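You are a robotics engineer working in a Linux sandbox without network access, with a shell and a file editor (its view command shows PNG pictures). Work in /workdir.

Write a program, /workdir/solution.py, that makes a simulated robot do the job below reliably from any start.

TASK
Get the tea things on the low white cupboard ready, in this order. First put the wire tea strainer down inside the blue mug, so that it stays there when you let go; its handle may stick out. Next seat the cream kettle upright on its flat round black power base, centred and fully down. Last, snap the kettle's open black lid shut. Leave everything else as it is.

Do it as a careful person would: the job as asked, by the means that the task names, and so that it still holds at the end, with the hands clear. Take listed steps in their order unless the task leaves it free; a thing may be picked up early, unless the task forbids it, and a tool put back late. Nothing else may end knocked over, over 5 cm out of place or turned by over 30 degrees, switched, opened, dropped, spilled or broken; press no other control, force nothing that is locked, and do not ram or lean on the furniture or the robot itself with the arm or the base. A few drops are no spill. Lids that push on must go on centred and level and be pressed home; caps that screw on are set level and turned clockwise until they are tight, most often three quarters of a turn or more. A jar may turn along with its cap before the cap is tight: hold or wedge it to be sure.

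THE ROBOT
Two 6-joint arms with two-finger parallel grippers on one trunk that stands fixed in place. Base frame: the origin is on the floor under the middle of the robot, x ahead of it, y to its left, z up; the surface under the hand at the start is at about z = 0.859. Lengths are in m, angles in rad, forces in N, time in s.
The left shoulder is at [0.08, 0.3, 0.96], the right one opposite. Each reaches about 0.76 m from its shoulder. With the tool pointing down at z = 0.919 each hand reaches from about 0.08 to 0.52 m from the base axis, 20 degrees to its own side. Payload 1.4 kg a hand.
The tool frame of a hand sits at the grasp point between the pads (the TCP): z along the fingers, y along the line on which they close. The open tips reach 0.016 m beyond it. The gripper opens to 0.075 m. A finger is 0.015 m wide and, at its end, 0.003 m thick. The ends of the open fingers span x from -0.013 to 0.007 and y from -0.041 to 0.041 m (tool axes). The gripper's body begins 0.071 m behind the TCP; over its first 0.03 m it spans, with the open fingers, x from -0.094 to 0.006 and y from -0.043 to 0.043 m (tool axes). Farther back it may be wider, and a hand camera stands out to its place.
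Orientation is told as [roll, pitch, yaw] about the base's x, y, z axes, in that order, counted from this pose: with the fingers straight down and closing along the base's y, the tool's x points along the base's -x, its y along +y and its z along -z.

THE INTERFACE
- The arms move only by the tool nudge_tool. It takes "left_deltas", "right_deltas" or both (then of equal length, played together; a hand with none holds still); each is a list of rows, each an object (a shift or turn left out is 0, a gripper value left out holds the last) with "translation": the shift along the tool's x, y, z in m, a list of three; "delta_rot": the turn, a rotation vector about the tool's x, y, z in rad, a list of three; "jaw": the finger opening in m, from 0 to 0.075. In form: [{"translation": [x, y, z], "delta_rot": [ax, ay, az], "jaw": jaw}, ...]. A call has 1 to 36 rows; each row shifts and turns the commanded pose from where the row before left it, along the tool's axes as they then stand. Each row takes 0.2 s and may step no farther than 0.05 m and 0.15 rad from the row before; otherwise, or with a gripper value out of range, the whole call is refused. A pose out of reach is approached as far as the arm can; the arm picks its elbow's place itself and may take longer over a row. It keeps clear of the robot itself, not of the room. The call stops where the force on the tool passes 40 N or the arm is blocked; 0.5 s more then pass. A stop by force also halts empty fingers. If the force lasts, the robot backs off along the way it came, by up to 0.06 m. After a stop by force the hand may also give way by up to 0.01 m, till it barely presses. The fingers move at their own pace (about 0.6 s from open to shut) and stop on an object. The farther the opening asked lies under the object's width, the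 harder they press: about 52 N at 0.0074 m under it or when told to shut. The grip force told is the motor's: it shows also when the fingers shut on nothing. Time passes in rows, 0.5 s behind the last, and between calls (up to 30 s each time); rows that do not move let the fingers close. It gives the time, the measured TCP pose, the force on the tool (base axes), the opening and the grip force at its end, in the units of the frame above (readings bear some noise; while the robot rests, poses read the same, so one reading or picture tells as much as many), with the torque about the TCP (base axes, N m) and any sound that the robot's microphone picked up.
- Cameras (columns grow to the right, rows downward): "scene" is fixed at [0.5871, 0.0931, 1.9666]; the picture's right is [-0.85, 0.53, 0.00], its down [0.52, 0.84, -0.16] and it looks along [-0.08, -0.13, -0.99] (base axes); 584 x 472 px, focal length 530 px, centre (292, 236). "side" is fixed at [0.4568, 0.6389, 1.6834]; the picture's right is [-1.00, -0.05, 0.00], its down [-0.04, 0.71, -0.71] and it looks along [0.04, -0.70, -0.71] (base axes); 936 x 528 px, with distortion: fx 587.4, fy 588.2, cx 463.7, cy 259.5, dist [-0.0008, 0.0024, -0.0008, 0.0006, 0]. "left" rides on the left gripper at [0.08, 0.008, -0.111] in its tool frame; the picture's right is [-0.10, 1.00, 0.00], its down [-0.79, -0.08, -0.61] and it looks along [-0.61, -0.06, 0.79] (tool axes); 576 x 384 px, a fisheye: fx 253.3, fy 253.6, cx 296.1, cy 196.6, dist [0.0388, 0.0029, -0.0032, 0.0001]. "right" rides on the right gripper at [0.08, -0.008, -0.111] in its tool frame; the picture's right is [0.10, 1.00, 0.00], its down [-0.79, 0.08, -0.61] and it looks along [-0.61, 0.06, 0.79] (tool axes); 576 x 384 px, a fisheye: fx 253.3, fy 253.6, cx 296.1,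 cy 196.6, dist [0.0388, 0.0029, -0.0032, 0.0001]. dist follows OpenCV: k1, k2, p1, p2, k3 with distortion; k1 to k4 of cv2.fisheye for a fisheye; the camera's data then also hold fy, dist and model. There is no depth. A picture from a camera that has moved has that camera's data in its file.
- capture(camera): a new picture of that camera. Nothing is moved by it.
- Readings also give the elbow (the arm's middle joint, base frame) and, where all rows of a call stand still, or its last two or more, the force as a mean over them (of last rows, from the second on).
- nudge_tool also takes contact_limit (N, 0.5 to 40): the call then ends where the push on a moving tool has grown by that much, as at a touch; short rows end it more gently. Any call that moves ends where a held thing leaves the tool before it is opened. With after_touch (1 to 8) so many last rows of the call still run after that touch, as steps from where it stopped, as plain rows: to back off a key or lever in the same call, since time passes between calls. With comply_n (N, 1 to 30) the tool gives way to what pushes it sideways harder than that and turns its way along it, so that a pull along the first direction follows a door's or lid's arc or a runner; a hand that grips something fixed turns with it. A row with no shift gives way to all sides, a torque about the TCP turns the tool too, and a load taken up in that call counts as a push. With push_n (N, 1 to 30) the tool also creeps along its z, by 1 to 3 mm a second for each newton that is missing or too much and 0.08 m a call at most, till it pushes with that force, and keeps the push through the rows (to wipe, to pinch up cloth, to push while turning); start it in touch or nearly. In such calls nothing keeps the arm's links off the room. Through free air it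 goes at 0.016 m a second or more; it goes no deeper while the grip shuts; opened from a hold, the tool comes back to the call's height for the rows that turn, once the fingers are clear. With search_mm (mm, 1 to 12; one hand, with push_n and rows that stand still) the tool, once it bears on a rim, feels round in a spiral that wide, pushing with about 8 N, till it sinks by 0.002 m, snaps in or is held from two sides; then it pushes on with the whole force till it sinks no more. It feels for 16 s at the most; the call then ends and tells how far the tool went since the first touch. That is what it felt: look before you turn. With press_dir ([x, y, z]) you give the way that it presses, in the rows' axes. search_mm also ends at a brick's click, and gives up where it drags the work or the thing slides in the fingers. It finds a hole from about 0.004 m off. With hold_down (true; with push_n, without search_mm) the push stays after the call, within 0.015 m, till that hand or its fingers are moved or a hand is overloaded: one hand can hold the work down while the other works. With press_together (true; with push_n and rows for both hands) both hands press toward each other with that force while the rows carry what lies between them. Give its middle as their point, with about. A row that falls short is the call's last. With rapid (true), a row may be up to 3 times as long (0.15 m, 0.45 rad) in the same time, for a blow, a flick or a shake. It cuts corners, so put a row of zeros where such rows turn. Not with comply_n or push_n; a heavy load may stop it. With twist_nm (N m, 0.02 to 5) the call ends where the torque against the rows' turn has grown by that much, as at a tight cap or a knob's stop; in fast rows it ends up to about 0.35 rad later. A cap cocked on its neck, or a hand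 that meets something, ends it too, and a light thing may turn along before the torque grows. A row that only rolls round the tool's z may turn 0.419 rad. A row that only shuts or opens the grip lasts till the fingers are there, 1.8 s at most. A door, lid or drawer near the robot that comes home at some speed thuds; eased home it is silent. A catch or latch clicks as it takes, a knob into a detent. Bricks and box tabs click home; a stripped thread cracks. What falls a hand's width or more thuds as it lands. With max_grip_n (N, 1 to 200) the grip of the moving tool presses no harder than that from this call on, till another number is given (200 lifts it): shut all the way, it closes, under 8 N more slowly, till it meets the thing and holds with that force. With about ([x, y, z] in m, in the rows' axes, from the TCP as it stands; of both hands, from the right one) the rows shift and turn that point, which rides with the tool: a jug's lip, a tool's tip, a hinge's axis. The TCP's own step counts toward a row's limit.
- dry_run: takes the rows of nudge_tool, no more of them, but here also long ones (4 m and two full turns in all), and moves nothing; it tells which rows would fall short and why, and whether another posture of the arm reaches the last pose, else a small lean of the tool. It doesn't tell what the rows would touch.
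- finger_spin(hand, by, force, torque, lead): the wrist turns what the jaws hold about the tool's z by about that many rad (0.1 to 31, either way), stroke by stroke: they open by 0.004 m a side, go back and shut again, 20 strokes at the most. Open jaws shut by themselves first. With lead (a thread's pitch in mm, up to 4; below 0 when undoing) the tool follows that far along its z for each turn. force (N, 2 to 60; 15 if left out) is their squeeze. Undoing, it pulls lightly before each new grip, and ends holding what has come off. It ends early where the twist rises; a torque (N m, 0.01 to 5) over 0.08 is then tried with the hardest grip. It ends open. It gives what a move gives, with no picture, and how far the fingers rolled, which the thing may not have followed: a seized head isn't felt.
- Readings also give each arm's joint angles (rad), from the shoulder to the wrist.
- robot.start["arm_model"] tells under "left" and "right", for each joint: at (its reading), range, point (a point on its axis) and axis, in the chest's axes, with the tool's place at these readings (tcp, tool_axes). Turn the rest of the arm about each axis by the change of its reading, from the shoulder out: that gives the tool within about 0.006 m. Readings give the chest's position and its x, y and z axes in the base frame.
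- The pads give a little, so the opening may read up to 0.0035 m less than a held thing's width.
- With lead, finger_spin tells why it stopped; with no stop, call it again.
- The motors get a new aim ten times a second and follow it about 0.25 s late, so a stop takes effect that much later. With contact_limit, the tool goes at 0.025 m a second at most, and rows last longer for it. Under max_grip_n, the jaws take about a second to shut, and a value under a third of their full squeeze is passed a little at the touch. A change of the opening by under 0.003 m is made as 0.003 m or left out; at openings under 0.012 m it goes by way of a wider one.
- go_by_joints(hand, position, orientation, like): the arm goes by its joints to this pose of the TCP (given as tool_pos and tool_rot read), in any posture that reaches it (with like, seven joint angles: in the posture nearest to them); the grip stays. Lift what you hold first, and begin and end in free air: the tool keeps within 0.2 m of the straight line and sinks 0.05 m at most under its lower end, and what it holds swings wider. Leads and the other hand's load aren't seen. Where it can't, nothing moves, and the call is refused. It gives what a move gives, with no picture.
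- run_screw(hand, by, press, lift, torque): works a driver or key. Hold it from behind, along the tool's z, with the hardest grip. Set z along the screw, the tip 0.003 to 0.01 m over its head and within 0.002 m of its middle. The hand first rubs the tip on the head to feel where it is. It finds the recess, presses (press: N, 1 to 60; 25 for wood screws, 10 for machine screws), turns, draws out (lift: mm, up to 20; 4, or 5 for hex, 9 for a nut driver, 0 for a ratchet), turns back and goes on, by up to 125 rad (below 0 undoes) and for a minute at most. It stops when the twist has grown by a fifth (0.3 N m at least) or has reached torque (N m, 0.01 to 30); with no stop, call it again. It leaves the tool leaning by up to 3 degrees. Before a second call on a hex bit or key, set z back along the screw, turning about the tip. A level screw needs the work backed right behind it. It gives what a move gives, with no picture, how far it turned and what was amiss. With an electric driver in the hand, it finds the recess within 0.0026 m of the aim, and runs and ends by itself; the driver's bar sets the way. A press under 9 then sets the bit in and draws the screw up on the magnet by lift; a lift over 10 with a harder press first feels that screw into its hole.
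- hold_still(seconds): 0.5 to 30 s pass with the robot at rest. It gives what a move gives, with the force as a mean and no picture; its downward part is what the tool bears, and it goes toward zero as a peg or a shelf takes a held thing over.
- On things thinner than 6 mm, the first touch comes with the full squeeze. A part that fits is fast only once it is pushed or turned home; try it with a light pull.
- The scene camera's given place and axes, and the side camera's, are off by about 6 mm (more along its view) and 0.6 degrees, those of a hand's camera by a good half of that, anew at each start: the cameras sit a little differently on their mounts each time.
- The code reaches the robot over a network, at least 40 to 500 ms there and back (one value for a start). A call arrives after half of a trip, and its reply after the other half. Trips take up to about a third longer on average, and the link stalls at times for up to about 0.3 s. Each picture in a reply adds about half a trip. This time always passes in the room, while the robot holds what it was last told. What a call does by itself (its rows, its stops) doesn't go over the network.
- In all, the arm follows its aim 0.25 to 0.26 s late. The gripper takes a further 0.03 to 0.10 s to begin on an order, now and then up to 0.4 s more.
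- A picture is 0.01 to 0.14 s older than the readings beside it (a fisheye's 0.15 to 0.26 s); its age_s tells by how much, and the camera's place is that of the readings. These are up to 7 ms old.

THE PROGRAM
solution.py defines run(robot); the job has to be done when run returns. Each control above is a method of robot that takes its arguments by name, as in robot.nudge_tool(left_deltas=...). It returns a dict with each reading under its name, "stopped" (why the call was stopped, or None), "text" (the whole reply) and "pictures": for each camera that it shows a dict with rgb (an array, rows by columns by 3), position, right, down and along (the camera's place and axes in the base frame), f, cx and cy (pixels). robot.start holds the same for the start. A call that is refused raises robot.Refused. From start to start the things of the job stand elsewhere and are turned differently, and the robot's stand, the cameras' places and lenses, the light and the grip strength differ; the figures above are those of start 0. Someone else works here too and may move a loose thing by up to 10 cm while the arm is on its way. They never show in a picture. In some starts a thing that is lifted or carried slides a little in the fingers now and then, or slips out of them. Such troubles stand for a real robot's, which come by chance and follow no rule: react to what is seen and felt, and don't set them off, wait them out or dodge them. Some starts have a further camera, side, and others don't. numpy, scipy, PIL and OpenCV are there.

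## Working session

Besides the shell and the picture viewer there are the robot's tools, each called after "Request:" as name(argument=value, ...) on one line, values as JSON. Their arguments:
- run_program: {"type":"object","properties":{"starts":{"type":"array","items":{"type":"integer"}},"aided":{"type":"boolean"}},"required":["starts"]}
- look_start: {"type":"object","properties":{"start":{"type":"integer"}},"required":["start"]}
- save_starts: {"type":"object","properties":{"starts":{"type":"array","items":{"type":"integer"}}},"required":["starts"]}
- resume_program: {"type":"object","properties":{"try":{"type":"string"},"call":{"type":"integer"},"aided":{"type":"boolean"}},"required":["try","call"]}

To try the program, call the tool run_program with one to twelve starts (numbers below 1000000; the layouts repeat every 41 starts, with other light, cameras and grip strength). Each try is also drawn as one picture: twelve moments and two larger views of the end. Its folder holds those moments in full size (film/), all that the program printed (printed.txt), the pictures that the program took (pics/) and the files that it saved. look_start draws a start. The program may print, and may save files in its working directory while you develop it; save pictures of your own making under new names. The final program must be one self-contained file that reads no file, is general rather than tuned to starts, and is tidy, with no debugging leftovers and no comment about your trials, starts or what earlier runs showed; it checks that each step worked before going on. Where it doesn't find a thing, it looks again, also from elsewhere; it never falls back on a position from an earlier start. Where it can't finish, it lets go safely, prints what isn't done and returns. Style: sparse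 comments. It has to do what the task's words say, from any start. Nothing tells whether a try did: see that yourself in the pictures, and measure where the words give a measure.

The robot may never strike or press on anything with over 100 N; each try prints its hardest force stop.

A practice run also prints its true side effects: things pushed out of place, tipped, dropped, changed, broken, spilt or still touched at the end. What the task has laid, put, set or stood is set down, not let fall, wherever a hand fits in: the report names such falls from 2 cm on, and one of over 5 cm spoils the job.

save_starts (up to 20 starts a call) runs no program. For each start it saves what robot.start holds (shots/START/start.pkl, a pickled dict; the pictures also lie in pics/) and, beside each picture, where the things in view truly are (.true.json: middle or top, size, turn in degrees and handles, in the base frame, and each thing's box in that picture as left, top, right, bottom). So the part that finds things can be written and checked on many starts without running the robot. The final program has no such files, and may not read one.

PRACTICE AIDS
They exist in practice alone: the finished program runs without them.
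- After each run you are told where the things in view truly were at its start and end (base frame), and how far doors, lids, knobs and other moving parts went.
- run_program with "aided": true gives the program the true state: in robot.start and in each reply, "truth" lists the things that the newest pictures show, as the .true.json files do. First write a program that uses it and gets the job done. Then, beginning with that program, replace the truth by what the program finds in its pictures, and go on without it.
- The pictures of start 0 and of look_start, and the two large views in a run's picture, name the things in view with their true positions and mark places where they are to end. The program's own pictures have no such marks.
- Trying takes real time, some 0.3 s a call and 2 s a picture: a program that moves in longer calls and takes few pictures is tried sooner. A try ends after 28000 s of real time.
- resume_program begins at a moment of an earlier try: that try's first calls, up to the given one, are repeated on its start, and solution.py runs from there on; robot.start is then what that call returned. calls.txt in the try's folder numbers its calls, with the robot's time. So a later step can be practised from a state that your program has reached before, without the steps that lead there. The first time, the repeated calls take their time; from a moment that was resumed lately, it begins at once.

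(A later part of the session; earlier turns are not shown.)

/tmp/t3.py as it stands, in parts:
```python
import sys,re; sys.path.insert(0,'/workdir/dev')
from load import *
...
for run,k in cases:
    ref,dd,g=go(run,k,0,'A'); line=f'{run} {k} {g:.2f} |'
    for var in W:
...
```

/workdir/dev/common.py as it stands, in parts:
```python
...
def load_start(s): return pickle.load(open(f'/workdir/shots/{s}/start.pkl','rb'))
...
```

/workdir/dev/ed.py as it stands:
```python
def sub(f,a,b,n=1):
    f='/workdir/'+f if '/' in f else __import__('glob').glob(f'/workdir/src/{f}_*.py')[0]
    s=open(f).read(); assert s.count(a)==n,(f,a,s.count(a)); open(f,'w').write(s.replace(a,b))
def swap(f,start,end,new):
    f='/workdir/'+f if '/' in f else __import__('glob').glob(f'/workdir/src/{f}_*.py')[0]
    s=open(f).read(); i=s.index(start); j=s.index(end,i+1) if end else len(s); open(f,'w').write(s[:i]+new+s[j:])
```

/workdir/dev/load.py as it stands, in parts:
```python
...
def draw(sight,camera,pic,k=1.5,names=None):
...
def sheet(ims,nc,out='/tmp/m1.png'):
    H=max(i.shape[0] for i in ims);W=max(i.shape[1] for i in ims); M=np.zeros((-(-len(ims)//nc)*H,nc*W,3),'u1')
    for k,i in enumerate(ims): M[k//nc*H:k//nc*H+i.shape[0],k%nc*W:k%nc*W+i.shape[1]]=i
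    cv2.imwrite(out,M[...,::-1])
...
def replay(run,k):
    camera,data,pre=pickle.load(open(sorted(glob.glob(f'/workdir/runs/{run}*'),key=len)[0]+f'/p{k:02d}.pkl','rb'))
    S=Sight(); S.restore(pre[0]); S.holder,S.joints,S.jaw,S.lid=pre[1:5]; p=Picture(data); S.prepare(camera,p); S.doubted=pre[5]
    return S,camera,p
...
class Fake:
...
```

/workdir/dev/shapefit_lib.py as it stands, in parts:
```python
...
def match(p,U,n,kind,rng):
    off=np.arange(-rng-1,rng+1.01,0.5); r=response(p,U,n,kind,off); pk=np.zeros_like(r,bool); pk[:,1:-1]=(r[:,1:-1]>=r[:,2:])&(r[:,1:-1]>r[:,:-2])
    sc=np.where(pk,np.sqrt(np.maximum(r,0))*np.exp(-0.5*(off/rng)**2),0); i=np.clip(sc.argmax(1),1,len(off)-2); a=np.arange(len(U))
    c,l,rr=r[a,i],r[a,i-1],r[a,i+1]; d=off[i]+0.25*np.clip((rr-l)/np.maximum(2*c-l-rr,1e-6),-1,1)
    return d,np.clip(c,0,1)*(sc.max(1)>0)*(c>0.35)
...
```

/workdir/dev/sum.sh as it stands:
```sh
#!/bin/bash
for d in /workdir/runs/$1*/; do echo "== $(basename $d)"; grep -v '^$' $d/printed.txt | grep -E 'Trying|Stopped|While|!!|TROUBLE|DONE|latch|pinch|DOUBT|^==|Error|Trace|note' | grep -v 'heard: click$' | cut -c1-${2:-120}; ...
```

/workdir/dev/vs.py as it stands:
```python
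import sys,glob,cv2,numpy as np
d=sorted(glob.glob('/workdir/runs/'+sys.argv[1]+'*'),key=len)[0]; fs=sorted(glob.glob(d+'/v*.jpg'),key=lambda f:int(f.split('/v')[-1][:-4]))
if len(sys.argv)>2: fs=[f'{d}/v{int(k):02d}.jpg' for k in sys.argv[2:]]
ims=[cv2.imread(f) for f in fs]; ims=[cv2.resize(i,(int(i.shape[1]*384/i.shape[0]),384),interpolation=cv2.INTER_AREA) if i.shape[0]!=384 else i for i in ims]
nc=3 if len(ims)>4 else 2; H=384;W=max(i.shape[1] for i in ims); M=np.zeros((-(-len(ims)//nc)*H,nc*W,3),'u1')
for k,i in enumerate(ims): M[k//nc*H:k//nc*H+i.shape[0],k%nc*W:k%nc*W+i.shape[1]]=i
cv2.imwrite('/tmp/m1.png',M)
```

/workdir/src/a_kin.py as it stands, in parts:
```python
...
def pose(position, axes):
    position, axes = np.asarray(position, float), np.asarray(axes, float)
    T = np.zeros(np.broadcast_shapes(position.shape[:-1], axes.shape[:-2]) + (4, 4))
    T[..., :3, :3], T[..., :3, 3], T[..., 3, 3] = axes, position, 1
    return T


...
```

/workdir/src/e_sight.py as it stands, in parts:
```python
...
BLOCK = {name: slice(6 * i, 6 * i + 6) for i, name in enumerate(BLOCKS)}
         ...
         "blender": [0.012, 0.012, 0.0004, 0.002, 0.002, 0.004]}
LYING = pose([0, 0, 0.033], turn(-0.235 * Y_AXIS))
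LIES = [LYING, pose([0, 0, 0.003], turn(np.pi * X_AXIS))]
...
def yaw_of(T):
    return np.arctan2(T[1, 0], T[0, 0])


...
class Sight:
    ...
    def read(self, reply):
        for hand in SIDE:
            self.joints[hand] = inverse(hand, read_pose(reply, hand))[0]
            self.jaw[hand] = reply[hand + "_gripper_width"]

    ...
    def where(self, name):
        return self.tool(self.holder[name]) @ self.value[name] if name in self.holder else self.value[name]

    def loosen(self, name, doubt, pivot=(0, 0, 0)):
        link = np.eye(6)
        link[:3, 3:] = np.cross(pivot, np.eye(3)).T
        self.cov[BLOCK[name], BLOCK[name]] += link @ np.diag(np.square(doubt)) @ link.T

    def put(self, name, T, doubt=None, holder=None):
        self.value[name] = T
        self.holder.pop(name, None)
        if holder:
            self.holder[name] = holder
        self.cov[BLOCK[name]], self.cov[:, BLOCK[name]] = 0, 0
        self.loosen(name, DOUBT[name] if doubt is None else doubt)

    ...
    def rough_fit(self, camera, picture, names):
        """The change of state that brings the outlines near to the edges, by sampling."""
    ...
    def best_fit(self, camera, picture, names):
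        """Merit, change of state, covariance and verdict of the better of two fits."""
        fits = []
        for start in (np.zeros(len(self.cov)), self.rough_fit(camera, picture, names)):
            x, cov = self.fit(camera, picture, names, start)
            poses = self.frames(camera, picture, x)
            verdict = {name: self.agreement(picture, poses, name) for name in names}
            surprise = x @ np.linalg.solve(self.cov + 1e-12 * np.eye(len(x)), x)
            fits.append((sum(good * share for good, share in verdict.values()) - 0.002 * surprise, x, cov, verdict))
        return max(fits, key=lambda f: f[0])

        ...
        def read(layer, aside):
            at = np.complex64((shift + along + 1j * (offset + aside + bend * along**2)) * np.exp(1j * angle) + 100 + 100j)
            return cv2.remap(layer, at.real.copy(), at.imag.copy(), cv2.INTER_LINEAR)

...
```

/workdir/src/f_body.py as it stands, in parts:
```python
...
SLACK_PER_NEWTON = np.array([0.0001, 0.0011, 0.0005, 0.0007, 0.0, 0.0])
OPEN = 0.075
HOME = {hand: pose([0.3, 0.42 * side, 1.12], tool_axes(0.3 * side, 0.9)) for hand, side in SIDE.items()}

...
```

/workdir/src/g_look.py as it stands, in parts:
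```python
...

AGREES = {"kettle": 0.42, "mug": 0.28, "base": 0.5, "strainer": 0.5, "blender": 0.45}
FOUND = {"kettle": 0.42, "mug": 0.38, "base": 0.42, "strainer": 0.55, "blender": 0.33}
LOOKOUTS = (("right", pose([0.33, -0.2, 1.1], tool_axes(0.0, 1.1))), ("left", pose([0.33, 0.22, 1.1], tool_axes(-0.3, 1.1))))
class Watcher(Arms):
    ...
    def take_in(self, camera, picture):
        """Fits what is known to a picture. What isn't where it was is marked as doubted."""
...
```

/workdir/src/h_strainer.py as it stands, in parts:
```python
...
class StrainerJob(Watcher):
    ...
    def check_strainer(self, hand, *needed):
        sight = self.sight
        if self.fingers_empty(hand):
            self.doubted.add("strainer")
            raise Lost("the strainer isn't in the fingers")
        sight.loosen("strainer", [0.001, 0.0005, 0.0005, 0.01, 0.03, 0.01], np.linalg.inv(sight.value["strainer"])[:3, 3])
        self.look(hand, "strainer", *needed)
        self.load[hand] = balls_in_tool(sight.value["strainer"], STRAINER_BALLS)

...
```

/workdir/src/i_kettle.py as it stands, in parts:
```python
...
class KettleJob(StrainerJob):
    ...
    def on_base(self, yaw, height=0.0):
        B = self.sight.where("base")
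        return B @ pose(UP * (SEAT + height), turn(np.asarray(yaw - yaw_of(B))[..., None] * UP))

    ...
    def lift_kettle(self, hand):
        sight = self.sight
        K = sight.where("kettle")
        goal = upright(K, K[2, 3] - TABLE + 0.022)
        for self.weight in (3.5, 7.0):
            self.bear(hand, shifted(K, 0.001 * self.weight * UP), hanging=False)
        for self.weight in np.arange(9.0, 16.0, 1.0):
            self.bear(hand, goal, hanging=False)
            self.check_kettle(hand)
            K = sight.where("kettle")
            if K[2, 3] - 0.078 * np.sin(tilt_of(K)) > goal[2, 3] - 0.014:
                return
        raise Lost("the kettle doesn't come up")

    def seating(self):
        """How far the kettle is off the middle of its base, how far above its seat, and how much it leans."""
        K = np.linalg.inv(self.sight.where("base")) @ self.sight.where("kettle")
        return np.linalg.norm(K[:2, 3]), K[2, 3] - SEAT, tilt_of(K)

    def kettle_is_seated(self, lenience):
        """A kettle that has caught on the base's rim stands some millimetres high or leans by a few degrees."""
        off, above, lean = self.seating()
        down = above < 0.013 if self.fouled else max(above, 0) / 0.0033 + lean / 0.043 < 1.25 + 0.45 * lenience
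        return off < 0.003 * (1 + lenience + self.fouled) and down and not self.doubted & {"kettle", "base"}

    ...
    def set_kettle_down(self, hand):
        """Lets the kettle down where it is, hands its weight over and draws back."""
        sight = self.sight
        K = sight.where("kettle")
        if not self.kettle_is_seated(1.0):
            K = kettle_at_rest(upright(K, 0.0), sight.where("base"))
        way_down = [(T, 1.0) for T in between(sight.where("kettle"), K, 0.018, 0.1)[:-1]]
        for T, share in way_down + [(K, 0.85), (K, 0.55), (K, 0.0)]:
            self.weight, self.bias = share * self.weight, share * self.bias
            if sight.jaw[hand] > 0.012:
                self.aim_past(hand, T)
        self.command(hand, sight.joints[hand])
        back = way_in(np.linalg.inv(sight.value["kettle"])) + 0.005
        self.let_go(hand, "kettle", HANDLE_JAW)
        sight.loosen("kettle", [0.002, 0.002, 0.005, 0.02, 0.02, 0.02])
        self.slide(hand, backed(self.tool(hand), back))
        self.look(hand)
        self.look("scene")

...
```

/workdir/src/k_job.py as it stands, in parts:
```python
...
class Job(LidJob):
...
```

```bash
cd /workdir; export OMP_NUM_THREADS=1; cat > /tmp/e1.py <<'E'
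import sys; sys.path.insert(0,'/workdir/dev')
from ed import *
sub('e','''        """Merit, change of state, covariance and verdict of the better of two fits."""
        fits = []
        for start in (np.zeros(len(self.cov)), self.rough_fit(camera, picture, names)):
''','''        """Merit, change of state, covariance and verdict of the best of a few fits."""
        fits, tries = [], 4 if self.holder.get("strainer") == camera else 1
        for start in [np.zeros(len(self.cov))] + [self.rough_fit(camera, picture, names) for _ in range(tries)]:
''')
E
python /tmp/e1.py; sed -i "s/^W=.*/W={'B':[0.003,0.0005,0.001,0.01,0.06,0.01],'D':[0.0045,0.0005,0.0015,0.01,0.09,0.015]}/; s/go(run,k,0,'A')/go(run,k,0,'B')/" /tmp/t3.py
time (python /tmp/t3.py 0 > /tmp/o0.txt 2>&1 &  python /tmp/t3.py 1 > /tmp/o1.txt 2>&1; wait); cat /tmp/o0.txt /tmp/o1.txt
```

```text
043_start15 8 0.96 | (0.0 0.96) 0.1/94 0.4/94 | (0.0 0.96) 0.0/93 0.2/94 |
043_start17 11 0.94 | (0.0 0.94) 0.2/96 0.5/96 | (0.0 0.94) 0.0/94 0.2/95 |
043_start18 19 0.94 | (0.0 0.94) 0.3/96 0.3/96 | (0.0 0.96) 0.3/96 0.2/96 |
043_start33 21 0.87 | (0.0 0.87) 0.7/81 0.3/89 | (0.1 0.89) 0.5/81 0.2/89 |
043_start34 19 0.92 | (0.0 0.92) 0.2/92 0.4/92 | (0.1 0.92) 0.2/92 0.2/92 |
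043_start35 8 0.73 | (0.0 0.73) 0.7/75 1.0/75 | (0.1 0.77) 0.4/77 0.6/73 |
043_start36 13 0.85 | (0.0 0.85) 0.6/94 0.3/93 | (0.1 0.87) 0.2/94 0.8/94 |
043_start37 8 0.80 | (0.0 0.80) 3.0/90 1.3/73 | (4.6 0.83) 0.9/89 0.6/85 |
043_start39 13 0.68 | (0.0 0.68) 3.0/76 2.6/70 | (3.3 0.75) 0.5/80 0.8/71 |
046_start117 8 0.91 | (0.0 0.91) 0.4/99 3.7/100 | (1.0 0.99) 1.2/98 0.5/99 |
046_start118 13 0.83 | (0.0 0.83) 1.0/83 4.3/89 | (4.4 0.87) 4.0/88 0.8/89 |
046_start18 13 0.92 | (0.0 0.92) 0.2/88 0.4/95 | (0.2 0.95) 0.2/93 0.3/94 |
046_start35 8 0.79 | (0.0 0.79) 0.7/81 0.4/80 | (0.1 0.79) 0.4/81 0.3/80 |
046_start36 8 0.92 | (0.0 0.92) 0.7/92 0.8/90 | (0.1 0.92) 0.5/92 4.3/88 |
046_start59 8 0.88 | (0.0 0.88) 0.5/86 6.4/74 | (2.6 0.66) 2.3/72 3.8/73 |
046_start76 8 0.84 | (0.0 0.84) 1.8/82 0.3/88 | (0.1 0.84) 8.8/96 0.6/84 |
046_start77 8 0.85 | (0.0 0.85) 5.3/85 5.3/89 | (0.9 0.87) 4.9/83 1.3/89 |
B doubt 0 bad 5 of 34 mean 1.404426222719399
D doubt 0 bad 5 of 34 mean 1.209779122971661
043_start15 9 0.88 | (0.0 0.88) 0.3/85 1.8/77 | (0.0 0.88) 0.2/85 0.1/86 |
043_start17 12 0.98 | (0.0 0.98) 0.6/98 0.4/96 | (0.1 0.98) 0.3/98 0.2/98 |
043_start18 20 0.96 | (0.0 0.96) 0.2/94 0.2/96 | (0.0 0.96) 0.1/96 0.1/96 |
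043_start33 22 0.97 | (0.0 0.97) 0.4/98 0.1/98 | (0.1 0.98) 0.3/98 0.1/98 |
043_start34 20 0.97 | (0.0 0.97) 4.8/85 0.2/96 | (0.1 0.97) 8.3/88 0.1/97 |
043_start35 9 0.89 | (0.0 0.89) 0.3/88 0.2/91 | (0.1 0.89) 0.2/89 0.1/91 |
043_start36 14 0.98 | (0.0 0.98) 5.8/79 0.4/97 | (0.0 0.98) 6.6/79 0.3/98 |
043_start37 9 0.89 | (0.0 0.89) 1.8/83 2.9/84 | (5.7 0.96) 0.6/96 0.4/96 |
043_start39 14 0.88 | (0.0 0.88) 0.7/84 1.0/78 | (0.1 0.86) 0.5/83 0.9/78 |
046_start117 9 0.96 | (0.0 0.96) 0.9/96 0.7/96 | (0.0 0.96) 0.5/96 2.0/97 |
046_start118 14 0.85 | (0.0 0.85) 2.6/70 5.1/96 | (5.0 0.97) 0.5/99 0.5/99 |
046_start18 14 0.96 | (0.0 0.96) 0.5/98 0.4/98 | (0.1 0.98) 0.6/98 0.4/98 |
046_start35 9 0.96 | (0.0 0.96) 0.5/94 0.2/94 | (1.1 0.94) 0.2/94 0.2/94 |
046_start36 9 0.99 | (0.0 0.99) 0.4/99 0.7/98 | (0.0 0.99) 0.3/99 0.4/98 |
046_start59 9 0.74 | (0.0 0.74) 0.5/76 0.5/77 | (4.0 0.68) 3.7/76 4.6/68 |
046_start76 9 0.84 | (0.0 0.84) 2.9/76 0.9/89 | (0.0 0.84) 0.5/79 0.7/83 |
046_start77 9 1.00 | (0.0 1.00) 0.4/100 0.4/100 | (0.1 1.00) 0.5/100 0.4/100 |
B doubt 0 bad 3 of 34 mean 1.1607706628602559
D doubt 0 bad 4 of 34 mean 1.0442722671305047
real	3m13.264s
user	5m40.429s
sys	0m6.786s
```

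```bash
cd /workdir; export OMP_NUM_THREADS=1; python - <<'E'
import sys; sys.path.insert(0,'/workdir/dev')
from ed import *
sub('h','[0.001, 0.0005, 0.0005, 0.01, 0.03, 0.01]','[0.004, 0.0005, 0.001, 0.01, 0.07, 0.012]')
E
cat > /tmp/t4.py <<'E'
import sys,re; sys.path.insert(0,'/workdir/dev')
from load import *
np.set_printoptions(precision=1,suppress=True)
cases=[]
for d in sorted(glob.glob('/workdir/runs/04[36]_*')):
    ks=[int(l.split()[0]) for l in open(d+'/printed.txt') if re.match(r'\d+ t\d+ [rl] set_kettle.* seat',l)]
    cases+=[(d.split('/')[-1],k) for k in ks[:3]]
cases=cases[int(sys.argv[1])::2]
def go(run,k,var):
    S,c,p=replay(run,k); B=Job(Fake(load_start(0))); B.sight=S; B.doubted=set(S.doubted); B.handled={'strainer','kettle'}; B.watched.discard('strainer')
    if var>=1: S.loosen(c+' joints',[0.005,0.015,0.015,0.015,0.01,0.01])
    if var>=2:
        K=np.linalg.inv(S.where('base'))@S.where('kettle'); 
        if var==2: S.put('kettle',B.on_base(yaw_of(S.where('kettle')))@pose([0,0,0],np.eye(3)),[0.004,0.004,0.002,0.02,0.02,0.03])
    B.take_in(c,p); a=np.array(B.seating())*[1e3,1e3,57.3]; g=B.verdict.get('base',(0,0))
    if var==1 and k in(66,): ims.append(draw(S,c,p,1))
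    if var==0 and k in(66,): ims.append(draw(S,c,p,1))
    S2,c2,p2=replay(run,k+1); S.joints,S.jaw=S2.joints,S2.jaw; B.take_in(c2,p2); b=np.array(B.seating())*[1e3,1e3,57.3]
    return f'{a} b{g[0]*100:.0f}/{g[1]*10:.0f} {b}'
ims=[]
for run,k in cases: print(run,k,' | '.join(go(run,k,v) for v in (0,1,2)),flush=True)
if ims: sheet(ims,2)
E
(python /tmp/t4.py 0 > /tmp/o0.txt 2>&1 &  python /tmp/t4.py 1 > /tmp/o1.txt 2>&1; wait); cat /tmp/o0.txt /tmp/o1.txt
```

```text
043_start15 52 [2.  0.5 0.7] b98/2 [1.5 0.5 0.6] | [1.8 0.8 0.7] b99/2 [1.5 0.8 0.6] | [1.9 0.6 0.7] b98/2 [1.3 0.7 0.6]
043_start18 56 [3.9 0.6 0.8] b100/3 [3.8 0.1 0.8] | [4.1 1.  0.8] b100/3 [3.9 0.3 0.8] | [2.6 0.9 0. ] b100/3 [3.5 0.3 0.6]
043_start34 54 [1.7 0.9 0.7] b99/2 [ 2.1 -0.   0.8] | [1.9 1.4 0.6] b99/2 [2.1 0.1 0.8] | [2.3 1.1 0.3] b99/2 [2.3 0.2 0.7]
043_start35 74 [ 6.1 -7.2  0.9] b55/2 [ 1.6 -6.6  0.6] | [ 6.7 -6.2  0.8] b64/1 [ 8.1 -5.5  1.7] | [ 5.7 -1.6  0.4] b59/1 [ 2.5 -1.5  0.5]
043_start37 37 [3.  0.7 0.7] b96/2 [ 2.7 -0.1  0.6] | [3.2 1.2 0.7] b96/2 [2.7 0.  0.6] | [2.  0.9 0.3] b96/2 [2.5 0.1 0.5]
046_start117 41 [3.  0.5 0.8] b96/2 [2.  0.3 0.6] | [2.9 0.8 0.8] b98/2 [2.1 0.5 0.6] | [1.8 0.7 0.3] b98/2 [1.8 0.4 0.5]
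046_start18 50 [1.  1.  0.5] b100/2 [1.5 0.4 0.8] | [1.1 1.3 0.5] b100/2 [1.5 0.6 0.8] | [0.3 1.1 0.1] b100/2 [1.3 0.5 0.7]
046_start35 82 [ 7.4 -8.2  0.5] b53/1 [ 4.3 -8.5  0.6] | [ 7.6 -5.8  0.4] b68/1 [ 4.4 -6.2  0.6] | [ 6.4 -2.1  0.5] b62/1 [ 3.9 -2.4  0.4]
046_start36 35 [2.8 0.7 0.8] b92/2 [ 1.7 -0.3  0.8] | [4.8 2.2 0.7] b92/2 [1.9 0.  0.7] | [2.7 1.3 0.2] b94/2 [1.5 0.  0.5]
046_start76 43 [1.1 0.  0.5] b93/2 [ 1.3 -0.2  0.7] | [1.  0.5 0.4] b95/2 [1.3 0.1 0.7] | [0.5 0.4 0. ] b93/2 [1.1 0.1 0.5]
046_start76 79 [  7.6 -14.6   0.5] b60/3 [  4.1 -16.1   0.8] | [  5.7 -17.3   0.4] b63/3 [  4.1 -18.2   0.8] | [17.8 -2.   1.3] b60/3 [ 0.8 -2.6  1.3]
043_start17 46 [2.3 0.5 0.4] b100/1 [2.2 0.2 0.5] | [2.9 1.  0.4] b100/1 [2.2 0.3 0.5] | [1.4 1.  0.1] b100/1 [2.  0.7 0.5]
043_start33 50 [2.3 0.  0.7] b100/2 [ 3.1 -0.5  1.2] | [2.3 0.4 0.6] b100/2 [ 3.2 -0.2  1.2] | [1.6 0.5 0.2] b99/2 [ 2.9 -0.   1. ]
043_start35 45 [ 4.4 -6.3  0.9] b69/1 [ 1.6 -5.4  0.8] | [ 5.3 -5.2  0.9] b74/1 [ 1.8 -5.1  0.8] | [ 2.  -1.1  0.2] b62/1 [ 0.5 -1.2  0.5]
043_start35 88 [ 4.2 -6.   4.3] b95/2 [ 1.2 -7.1  5.2] | [ 4.4 -5.4  4.2] b100/1 [ 1.5 -7.2  5.1] | [ 6.6 -2.7  3.4] b100/1 [ 8.4 -2.5  3.5]
043_start39 51 [ 1.8 -1.8  0.9] b98/1 [ 1.  -1.8  0.7] | [ 1.7 -1.4  0.8] b98/1 [ 1.  -1.5  0.7] | [ 1.2 -0.8  0.4] b98/1 [ 0.9 -1.   0.6]
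046_start118 40 [1.9 0.3 0.7] b98/2 [1.5 0.  0.9] | [2.3 0.8 0.6] b98/2 [1.6 0.3 0.8] | [0.8 0.5 0.3] b98/2 [1.2 0.3 0.6]
046_start35 66 [ 8.9 -9.5  1.2] b47/1 [ 5.2 -9.5  1.1] | [3.2 1.  0.7] b98/1 [3.7 1.1 0.7] | [ 8.3 -1.7  0.2] b56/1 [ 5.2 -1.7  0.7]
046_start35 105 [ 5.9 -7.6  0.9] b62/2 [ 3.  -8.2  0.8] | [ 6.5 -7.1  1. ] b62/2 [ 3.1 -8.3  0.8] | [1.5 1.  0.8] b92/1 [0.3 1.2 0.7]
046_start59 55 [ 3.  -0.9  0.8] b91/1 [ 2.7 -1.4  1. ] | [3.7 0.8 0.6] b97/1 [ 2.7 -0.6  0.9] | [2.7 0.6 0.1] b97/1 [ 2.5 -0.3  0.7]
046_start76 57 [14.1 -6.9  0.8] b66/2 [  4.4 -11.6   0.7] | [  7.7 -13.1   1.1] b52/2 [  1.6 -15.9   0.6] | [ 9.8 -3.5  0.1] b54/2 [ 2.5 -5.9  0.2]
046_start77 47 [2.  1.9 0.6] b95/2 [1.6 1.1 0.5] | [2.5 2.7 0.4] b97/2 [1.6 1.3 0.5] | [2.2 1.8 0.3] b96/2 [1.8 0.8 0.5]
```

```bash
cd /workdir; export OMP_NUM_THREADS=1; python - <<'E'
import cv2,numpy as np
fs=['046_start35/v64','046_start35/v66','046_start76/v57','046_start76/v79']
ims=[cv2.resize(cv2.imread(f'/workdir/runs/{f}.jpg'),None,fx=1.5,fy=1.5,interpolation=cv2.INTER_CUBIC) for f in fs]
cv2.imwrite('/tmp/m1.png',np.vstack([np.hstack(ims[:2]),np.hstack(ims[2:])]))
E
```

```text
(no output)
```

View /tmp/m1.png

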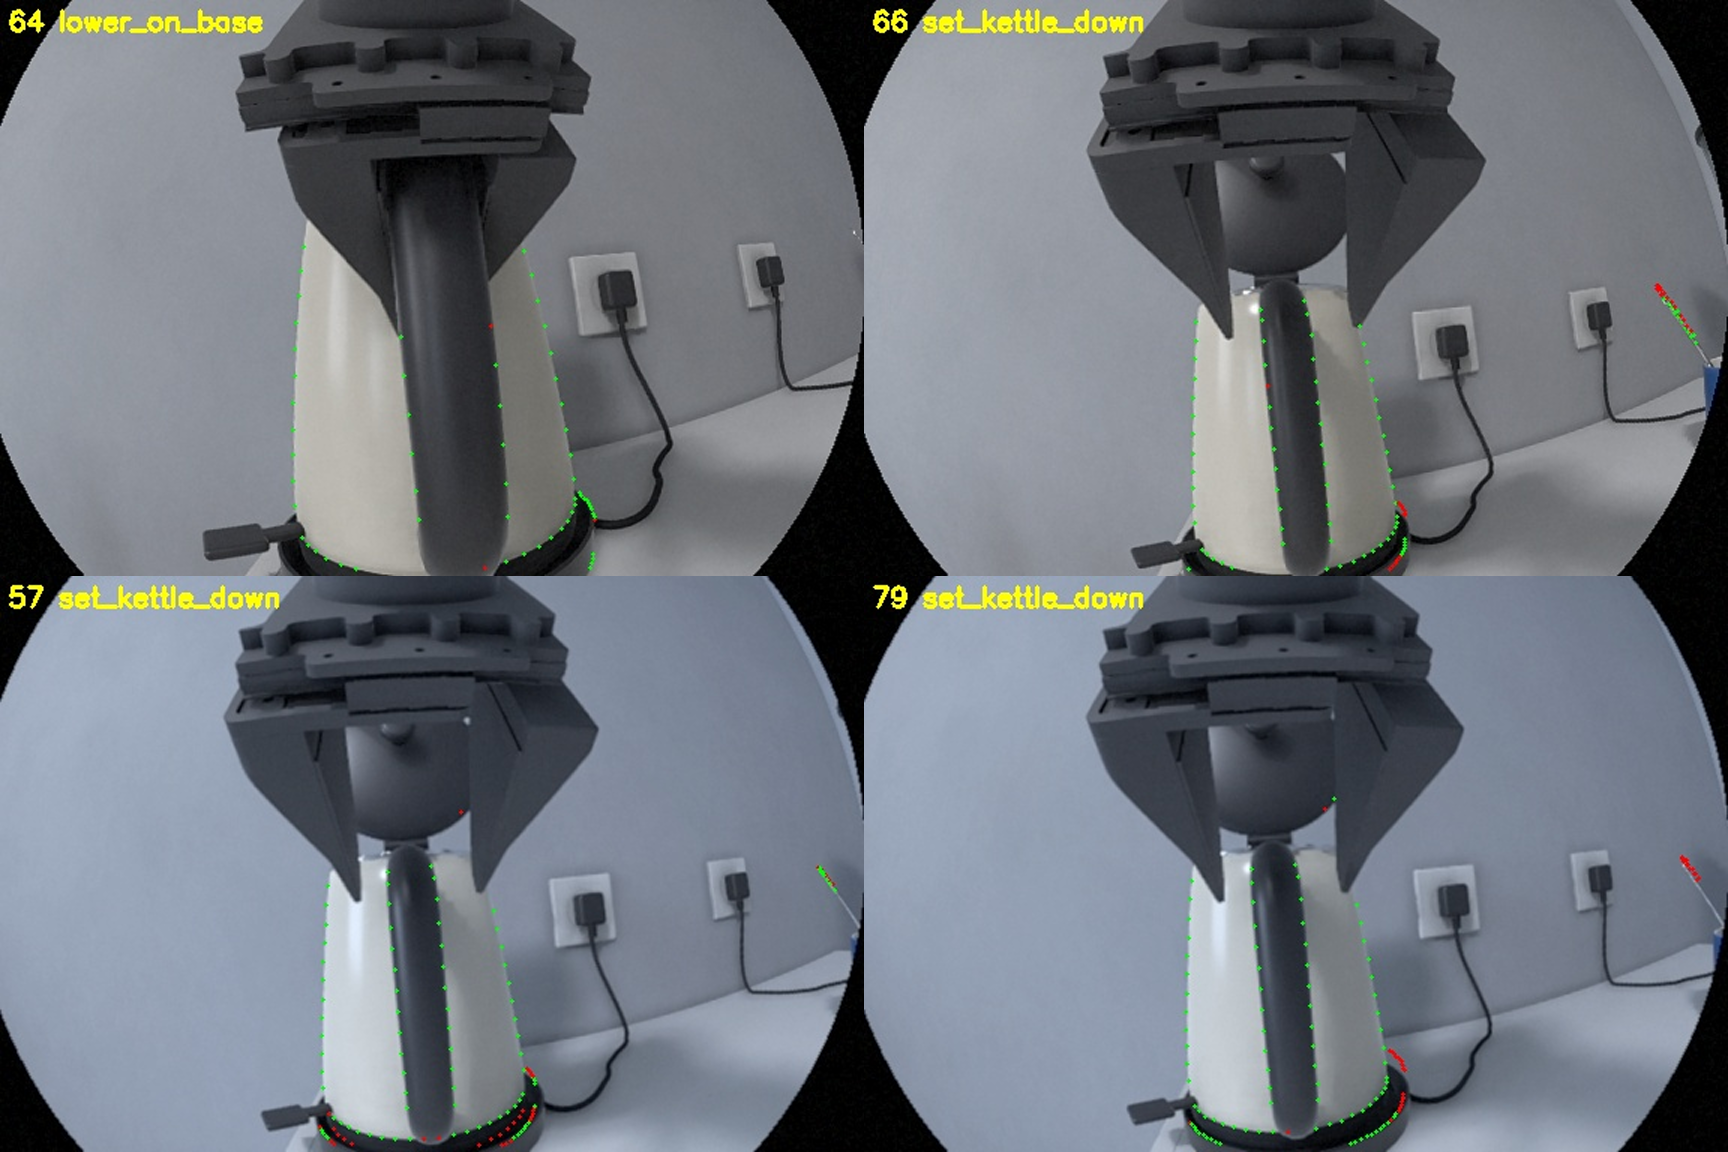

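```bash
cd /workdir; export OMP_NUM_THREADS=1; cat > /tmp/t5.py <<'E'
import sys,re; sys.path.insert(0,'/workdir/dev')
from load import *
np.set_printoptions(precision=0,suppress=True,linewidth=200)
for d in sorted(glob.glob('/workdir/runs/04[36]_*')):
    L=[l.split() for l in open(d+'/printed.txt') if re.match(r'\d+ t\d+ [rl] ',l)]
    ks=[int(l[0]) for l in open(d+'/printed.txt').read().split('\n') if re.match(r'\d+ t\d+ [rl] set_kettle.* seat',l) for l in [l.split()]]
    for k in ks[:1]:
        h='left' if [l for l in L if int(l[0])==k][0][2]=='l' else 'right'
        k0=max(int(l[0]) for l in L if l[3]=='take_handle' and int(l[0])<k)
        def st(k): return pickle.load(open(d+f'/p{k:02d}.pkl','rb'))[2]
        o0,o1,o2=[st(j)[0][0][h+' joints']*1e3 for j in (k0+1,k,k+1)]
        sd=np.sqrt(np.diag(st(k)[0][1])[BLOCK[h+' joints']])*1e3
        print(d[-11:],h[0],'before',o0,'loaded-before',o1-o0,'after-loaded',o2-o1,'pitch',np.round([(o1-o0)[1:4].sum(),(o2-o1)[1:4].sum()]),'sd',sd)
E
python /tmp/t5.py; sed -n 60,146p src/a_kin.py
```

```text
043_start15 l before [ -1.  29. -25.  70.  17.   2.] loaded-before [-22. -12.  20.   7.  17. -10.] after-loaded [-1. -4.  1. -8. -1.  4.] pitch [ 15. -10.] sd [ 6.  9. 13. 13.  9.  8.]
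043_start17 l before [ -7.  -1.  11. -23.  -2.  -2.] loaded-before [ -9. -12.  -5.  32.  18. -12.] after-loaded [-1. -3. -6. -2.  5. -1.] pitch [ 16. -11.] sd [ 6.  9. 14. 15. 10.  7.]
043_start18 l before [ 4. 16. -3. 33. 18. -3.] loaded-before [-17.  -1.   6.   4.  12. -12.] after-loaded [-1. -2. -4. -1.  3.  0.] pitch [ 9. -8.] sd [ 5.  9. 14. 13.  8.  7.]
043_start33 l before [  8. -11.  35. -24. -16.  -3.] loaded-before [  0.  20. -21.  26.   9. -30.] after-loaded [-1. -2. -2. -3.  2.  1.] pitch [25. -8.] sd [ 6.  9. 12. 14.  9.  7.]
043_start34 l before [  9.  12.   8.  -7. -45.  59.] loaded-before [ -4.   3.  -6.  28.   3. -22.] after-loaded [-1. -2. -3. -4.  3.  1.] pitch [25. -8.] sd [ 6. 10. 13. 14.  9.  7.]
043_start35 l before [ -1. -21.  15. -32. -31.  15.] loaded-before [10. -9.  4. 16. -2.  1.] after-loaded [ 1. -1. -4.  1. -4. -1.] pitch [10. -4.] sd [ 6.  9. 15. 15. 10.  8.]
043_start37 l before [-12.  31. -14.  25.  31.  29.] loaded-before [-14.  -3.   6.  24.  10. -27.] after-loaded [-1. -3. -2. -3.  2.  1.] pitch [27. -8.] sd [ 7. 10. 13. 14. 10.  8.]
043_start39 l before [-33.   2. -13. -43.  19.  -7.] loaded-before [ -7. -35.  18.  31.  19.  -9.] after-loaded [-1. -3. -4. -8.  2. -4.] pitch [ 15. -15.] sd [ 6. 10. 13. 15. 11.  8.]
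46_start117 l before [-11. -21.  20. -30. -29.   2.] loaded-before [14.  0. -2.  8.  2. -2.] after-loaded [-1. -2. -5. -5.  0.  0.] pitch [  7. -12.] sd [ 6.  9. 15. 15. 10.  8.]
46_start118 l before [  7. -23.  39.  -9.  14. -28.] loaded-before [  4.   6. -17.  36.   7.  -5.] after-loaded [ 0. -2. -7. -1.  1. -2.] pitch [ 25. -10.] sd [ 5.  9. 15. 14.  9.  7.]
046_start18 l before [ 0. 20. -5. 32. 22. -4.] loaded-before [-14.  -2.   3.   8.  10. -12.] after-loaded [-1. -2. -3. -3.  2.  1.] pitch [10. -8.] sd [ 5.  8. 14. 13.  8.  7.]
046_start35 l before [  2. -26.  20. -33. -31.  16.] loaded-before [10. -6.  2. 16. -2.  4.] after-loaded [ 0.  1. -1.  2. -3.  0.] pitch [12.  2.] sd [ 6.  9. 14. 15. 10.  8.]
046_start36 l before [ -2.   3.  12. -14.  13. -22.] loaded-before [ -1.  -0. -11.  39.   9. -14.] after-loaded [-1. -2. -7.  0.  2. -0.] pitch [29. -9.] sd [ 6. 10. 16. 15.  9.  7.]
046_start59 l before [-2. -3.  7. 34. 19. -0.] loaded-before [-6.  7.  6.  2.  8. -7.] after-loaded [-0. -5. -4. -1.  0.  2.] pitch [ 16. -10.] sd [ 5.  8. 12. 14.  8.  7.]
046_start76 l before [  1. -22.  31. -51. -42.  12.] loaded-before [ 6.  5. -8. 20.  5. -7.] after-loaded [-0. -0. -2. -0.  0.  0.] pitch [17. -2.] sd [ 6.  9. 16. 15. 10.  8.]
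046_start77 l before [  4.   3.   9. -19.  14. -20.] loaded-before [ -8.   6. -22.  45.  10. -21.] after-loaded [-2. -1. -7.  0.  4. -0.] pitch [29. -8.] sd [ 5. 10. 17. 15.  9.  7.]

def combinations(*choices):
    return [grid.ravel() for grid in np.meshgrid(*choices, indexing="ij")]


def tool_axes(yaw, dip, roll=0.0):
    """Fingers point along the heading yaw, dip below level; with no roll the camera hangs below."""
    yaw, dip, roll = np.broadcast_arrays(yaw, dip, roll)
    c, s = np.cos(dip)[..., None], np.sin(dip)[..., None]
    z = heading(yaw) * c - UP * s
    x = -heading(yaw) * s - UP * c
    x = x * np.cos(roll)[..., None] + np.cross(z, x) * np.sin(roll)[..., None]
    return np.stack([x, np.cross(z, x), z], -1)


def between(A, B, step=0.03, angle=0.1):
    """Poses on the straight way from A (left out) to B."""
    w, d = turn_of(A[:3, :3].T @ B[:3, :3]), B[:3, 3] - A[:3, 3]
    n = max(1, int(np.ceil(max(np.linalg.norm(d) / step, np.linalg.norm(w) / angle))))
    k = np.arange(1, n + 1)[:, None] / n
    return pose(A[:3, 3] + k * d, A[:3, :3] @ turn(k * w))


# ---------------------------------------------------------------- arm kinematics

UPPER, FORE, WRIST, ELBOW_KINK = 0.264, 0.2523, 0.074, 0.24
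WRIST_IN_TOOL = np.array([-0.044, 0.0, -0.1663])
FINGERS_DOWN = np.diag([-1.0, 1.0, -1.0])
Q_LOW = np.array([-2.0, -1.53, 0.40, -1.535, -1.535, -2.059])
Q_HIGH = np.array([2.0, 2.05, 3.05, 1.535, 1.535, 2.059])


def arm_root(hand):
    return np.array([0.06, 0.3 * SIDE[hand], 0.96])


def forward(hand, q):
    """Tool pose, and shoulder, elbow, wrist pitch joint, wrist centre and wrist motor direction."""
    q = np.moveaxis(np.asarray(q, float), -1, 0)
    out, across = heading(q[0]), heading(q[0] + np.pi / 2)

    def ray(a):
        return out * np.sin(a)[..., None] + UP * np.cos(a)[..., None]

    pitch = q[1] + q[2] + q[3]
    shoulder = arm_root(hand) + 0.02 * out
    elbow = shoulder + UPPER * ray(q[1])
    knuckle = elbow + FORE * ray(q[1] + q[2] - ELBOW_KINK)
    wrist = knuckle + WRIST * ray(pitch)
    z = ray(pitch) * np.cos(q[4])[..., None] + across * np.sin(q[4])[..., None]
    x0 = ray(pitch + np.pi / 2)
    x = x0 * np.cos(q[5])[..., None] + np.cross(z, x0) * np.sin(q[5])[..., None]
    axes = np.stack([x, np.cross(z, x), z], -1)
    return pose(wrist - axes @ WRIST_IN_TOOL, axes), (shoulder, elbow, knuckle, wrist, -x0)


def inverse(hand, T):
    """Joint angles and their least distance from a limit (below 0: out of reach)."""
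    x, z = T[..., :3, 0], T[..., :3, 2]
    w = spot(T, WRIST_IN_TOOL) - arm_root(hand)
    yaw = np.arctan2(w[..., 1], w[..., 0])
    out = heading(yaw)
    pitch = np.arctan2((z * out).sum(-1), z[..., 2]) % (2 * np.pi)
    swing = np.arcsin(np.clip((z * heading(yaw + np.pi / 2)).sum(-1), -1, 1))
    x0 = out * np.cos(pitch)[..., None] - UP * np.sin(pitch)[..., None]
    roll = np.arctan2((np.cross(x0, x) * z).sum(-1), (x0 * x).sum(-1))
    r = np.hypot(w[..., 0], w[..., 1]) - 0.02 - WRIST * np.sin(pitch)
    h = w[..., 2] - WRIST * np.cos(pitch)
    bend = np.arccos(np.clip((r * r + h * h - UPPER**2 - FORE**2) / (2 * UPPER * FORE), -1, 1))
    lift = np.arctan2(r, h) - np.arctan2(FORE * np.sin(bend), UPPER + FORE * np.cos(bend))
    q = np.stack([yaw, lift, bend + ELBOW_KINK, pitch - lift - bend - ELBOW_KINK, swing, roll], -1)
    return q, np.minimum(q - Q_LOW, Q_HIGH - q).min(-1)


def read_pose(reply, hand):
    axes = Rotation.from_euler("xyz", reply[hand + "_tool_rot"]).as_matrix() @ FINGERS_DOWN
    return pose(reply[hand + "_tool_pos"], axes)


def rows_along(start, path):
    rows = []
    for A, B in zip([start, *path[:-1]], path):
        step = np.linalg.inv(A) @ B
        rows.append({"translation": step[:3, 3].tolist(), "delta_rot": turn_of(step[:3, :3]).tolist()})
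    return rows
```

```bash
cd /workdir; export OMP_NUM_THREADS=1; python - <<'E'
import sys; sys.path.insert(0,'/workdir/dev')
from ed import *
A='AGREES = {"kettle": 0.42, "mug": 0.28, "base": 0.5, "strainer": 0.5, "blender": 0.45}\n'
sub('g',A,'')
sub('e','LYING = pose',A+'LYING = pose')
sub('e','''            fits.append((sum(good * share for good, share in verdict.values()) - 0.002 * surprise, x, cov, verdict))
''','''            merit = sum((good - AGREES[name]) * share for name, (good, share) in verdict.items())
            fits.append((merit - 0.002 * surprise, x, cov, verdict))
''')
sub('/tmp/t4.py'[0:0]+'../tmp/t4.py','''    if var>=1: S.loosen(c+' joints',[0.005,0.015,0.015,0.015,0.01,0.01])
    if var>=2:
        K=np.linalg.inv(S.where('base'))@S.where('kettle'); 
        if var==2: S.put('kettle',B.on_base(yaw_of(S.where('kettle')))@pose([0,0,0],np.eye(3)),[0.004,0.004,0.002,0.02,0.02,0.03])
''','''    if var>=1: S.loosen(c+' joints',[0.003,0.008,0.008,0.008,0.005,0.005]); S.value[c+' joints']=S.value[c+' joints']-[0,0.003,0.005,0.006,0,0]
    if var>=2: S.put('kettle',S.where('kettle'),[0.003,0.003,0.0025,0.02,0.02,0.03])
''')
E
(python /tmp/t4.py 0 > /tmp/o0.txt 2>&1 &  python /tmp/t4.py 1 > /tmp/o1.txt 2>&1; wait); cat /tmp/o0.txt /tmp/o1.txt | sort
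```

```text
043_start15 52 [2.  0.5 0.7] b98/2 [1.5 0.5 0.6] | [1.9 0.7 0.7] b98/2 [1.5 0.7 0.6] | [ 1.8 -0.7  1. ] b98/2 [ 1.5 -0.4  0.4]
043_start17 46 [2.3 0.5 0.4] b100/1 [2.2 0.2 0.5] | [2.2 1.3 0.5] b100/1 [2.1 0.8 0.5] | [ 2.  -0.   0.8] b100/1 [ 2.1 -0.   0.6]
043_start18 56 [3.9 0.6 0.8] b100/3 [3.8 0.1 0.8] | [4.  1.  0.8] b100/3 [3.9 0.3 0.8] | [ 3.8 -0.2  1.1] b100/3 [ 3.7 -0.5  0.9]
043_start33 50 [2.3 0.  0.7] b100/2 [ 3.1 -0.5  1.2] | [2.3 0.3 0.6] b100/2 [ 3.1 -0.3  1.2] | [ 2.4 -0.6  1. ] b100/2 [ 3.1 -0.9  1.3]
043_start34 54 [1.7 0.9 0.7] b99/2 [ 2.1 -0.   0.8] | [1.7 1.2 0.7] b99/2 [2.  0.2 0.8] | [1.7 0.2 0.9] b99/2 [ 2.1 -0.3  0.9]
043_start35 45 [ 4.4 -6.3  0.9] b69/1 [ 1.6 -5.4  0.8] | [1.5 0.7 0.6] b98/1 [0.9 1.  0.5] | [ 2.  -0.4  0.8] b98/1 [1.  0.1 0.5]
043_start35 74 [ 6.1 -7.2  0.9] b55/2 [ 0.6 -6.1  0.4] | [0.7 0.5 0.6] b94/1 [0.5 1.2 0.2] | [ 0.9 -0.7  0.8] b93/1 [0.4 0.  0.3]
043_start35 88 [ 4.2 -6.   4.3] b95/2 [ 1.2 -7.1  5.2] | [ 4.  -5.6  4.3] b95/2 [ 1.4 -6.9  5.2] | [ 5.5 -4.3  3.5] b95/1 [ 0.6 -5.5  4.9]
043_start37 37 [3.  0.7 0.7] b96/2 [ 2.7 -0.1  0.6] | [3.  1.1 0.7] b96/2 [2.7 0.1 0.7] | [ 2.8 -0.2  1. ] b95/2 [ 2.6 -0.7  0.7]
043_start39 51 [ 1.8 -1.8  0.9] b98/1 [ 1.  -1.8  0.7] | [ 1.6 -1.5  0.8] b98/1 [ 1.  -1.6  0.7] | [ 1.4 -1.9  1. ] b98/1 [ 0.9 -1.9  0.7]
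046_start117 41 [3.  0.5 0.8] b96/2 [2.  0.3 0.6] | [3.  0.8 0.8] b98/2 [2.1 0.5 0.6] | [2.7 0.  1. ] b98/2 [2.  0.1 0.7]
046_start118 40 [1.9 0.3 0.7] b98/2 [1.5 0.  0.9] | [1.9 0.6 0.6] b98/2 [1.5 0.2 0.8] | [ 1.8 -0.   0.8] b98/2 [ 1.4 -0.2  0.9]
046_start18 50 [0.9 1.  0.5] b100/2 [1.5 0.4 0.8] | [1.  1.3 0.5] b100/2 [1.5 0.6 0.8] | [0.8 0.2 0.8] b100/2 [ 1.4 -0.1  0.8]
046_start35 105 [ 5.9 -7.6  0.9] b62/2 [ 3.  -8.2  0.8] | [0.6 1.4 0.8] b92/1 [0.3 1.3 0.7] | [1.  0.3 0.7] b97/1 [0.4 0.6 0.7]
046_start35 66 [ 8.9 -9.5  1.2] b47/1 [ 5.2 -9.5  1.1] | [3.  0.8 0.8] b98/1 [3.8 1.1 0.7] | [ 2.6 -0.3  0.9] b98/1 [3.3 0.  0.8]
046_start35 82 [ 7.3 -7.8  0.5] b56/1 [ 4.4 -7.9  0.6] | [1.4 1.3 0.2] b94/1 [2.8 1.5 0.3] | [ 1.3 -0.   0.5] b91/1 [2.5 0.5 0.4]
046_start36 35 [2.8 0.7 0.8] b92/2 [ 1.7 -0.3  0.8] | [3.1 1.3 0.7] b92/2 [ 1.7 -0.1  0.7] | [2.4 0.  0.9] b92/2 [ 1.7 -0.7  0.8]
046_start59 55 [ 3.  -0.9  0.8] b91/1 [ 2.7 -1.4  1. ] | [3.1 0.4 0.7] b97/1 [ 2.7 -0.6  0.9] | [ 2.8 -1.7  0.9] b91/1 [ 2.5 -2.1  1. ]
046_start76 43 [1.1 0.  0.5] b93/2 [ 1.3 -0.2  0.7] | [1.  0.4 0.5] b95/2 [1.3 0.1 0.7] | [ 0.9 -0.4  0.7] b93/2 [ 1.3 -0.5  0.8]
046_start76 57 [14.1 -6.9  0.8] b66/2 [  4.4 -11.6   0.7] | [2.9 0.5 0.6] b96/2 [ 0.7 -0.6  0.6] | [ 2.8 -0.7  0.9] b96/2 [ 0.6 -1.5  0.8]
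046_start76 79 [  7.6 -14.6   0.5] b60/3 [  4.1 -16.1   0.8] | [ 11.8 -10.3   1.1] b60/3 [  3.5 -14.4   1.3] | [ 11.8 -10.9   1. ] b60/3 [  3.8 -14.4   1.2]
046_start77 47 [2.  1.9 0.6] b95/2 [1.6 1.1 0.5] | [2.  2.1 0.5] b96/2 [1.6 1.2 0.5] | [1.8 0.8 0.9] b95/2 [1.8 0.4 0.6]
```

```bash
cd /workdir; export OMP_NUM_THREADS=1; python - <<'E'
import sys; sys.path.insert(0,'/workdir/dev')
from ed import *
sub('f','OPEN = 0.075\n','FLEX_PER_NEWTON = np.array([0.0, 0.0004, 0.0007, 0.0009, 0.0, 0.0])  # The readings don\'t show this.\nOPEN = 0.075\n')
sub('i','''        K = sight.where("kettle")
        if not self.kettle_is_seated(1.0):''','''        K, flex = sight.where("kettle"), self.weight * FLEX_PER_NEWTON
        if not self.kettle_is_seated(1.0):''')
sub('i','''        sight.loosen("kettle", [0.002, 0.002, 0.005, 0.02, 0.02, 0.02])
''','''        sight.value[hand + " joints"] = sight.value[hand + " joints"] - flex
        sight.loosen(hand + " joints", [0.003, 0.008, 0.008, 0.008, 0.005, 0.005])
        sight.loosen("kettle", [0.002, 0.002, 0.004, 0.02, 0.02, 0.02])
''')
E
grep -n "OPEN\b" src/*.py | grep -v LID_OPEN; python dev/vs.py 046_start118 43 44 45 46;  grep -v '^$' runs/046_start118/printed.txt | cut -c1-130 | tail -14; grep -v '^$' runs/046_start18/printed.txt | cut -c1-130 | sed -n 18,40p
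```

```text
src/f_body.py:7:OPEN = 0.075
Done: kettle on its base.
42 t190 l tip_lid  seat 1.4 -0.2 0.8
43 t197 l tip_lid  seat 1.7 -0.6 0.9
44 t203 l press_lid  DOUBT kettle seat 1.7 -0.6 0.9
  !! heard: click
   latch at 8 reach 0.083
45 t214 l press_lid  DOUBT blender kettle seat 1.7 -0.6 0.9
== shut_lid t214
Done: lid shut.
46 t219 s check_result ba81/5 DOUBT blender kettle seat 2.2 -0.6 0.9
47 t219 s find ba84/5 DOUBT blender kettle seat 2.3 -0.6 0.9
48 t219 s find ba84/5 seat 1.3 -0.2 0.7
Done: last check.
                                                                                                                                  
Done: strainer in the mug.
17 t112 l take_handle ba100/5
18 t117 l take_handle ba100/5
19 t124 l take_handle ba100/4
20 t131 l turn_kettle ke94/4 j22.7 in[  83 -125   28] z1 W0.0
21 t138 l turn_kettle ke89/4 ba87/3 j22.8 in[  85 -123   26] z2 W0.0
22 t144 l turn_kettle ke83/4 j22.7 in[  85 -124   25] z3 W0.0
Trying again: the left hand can't go straight to [0.361 0.09  0.973].
23 t157 l take_handle 
24 t161 l take_handle 
25 t168 l take_handle 
26 t168 s bring_to_base ke81/5 j19.9 in[ 58   3 137] z-0 W0.0
27 t175 l lift_kettle ke89/5 j19.9 in[ 57   2 138] z6 W9.0
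28 t178 l lift_kettle ke92/5 j19.9 in[ 57   2 138] z19 W10.0
29 t181 l carry ke91/5 j19.9 in[ 57   3 138] z44 W9.6
30 t185 l carry ke88/5 j19.9 in[ 57   2 138] z36 W10.0
32 t189 l carry ke95/5 j19.9 in[ 57   3 137] z45 W9.9
34 t194 l carry ke95/5 ba99/5 j19.9 in[ 58   3 137] z43 W9.4
36 t199 l carry ke85/5 ba100/2 j19.9 in[ 58   3 137] z44 W9.6
38 t204 l carry ke86/5 j19.9 in[ 58   3 137] z43 W9.8
40 t208 l carry ke87/5 ba0/1 j19.9 in[ 57   3 138] z46 W10.1
42 t213 l carry ke96/5 ba100/2 j19.9 in[ 57   3 138] z47 W9.7 seat 3.7 30.2 1.0
44 t218 l lower_on_base ke96/5 ba100/1 j19.9 in[ 57   3 138] z30 W9.5 seat 3.9 13.9 0.8
```

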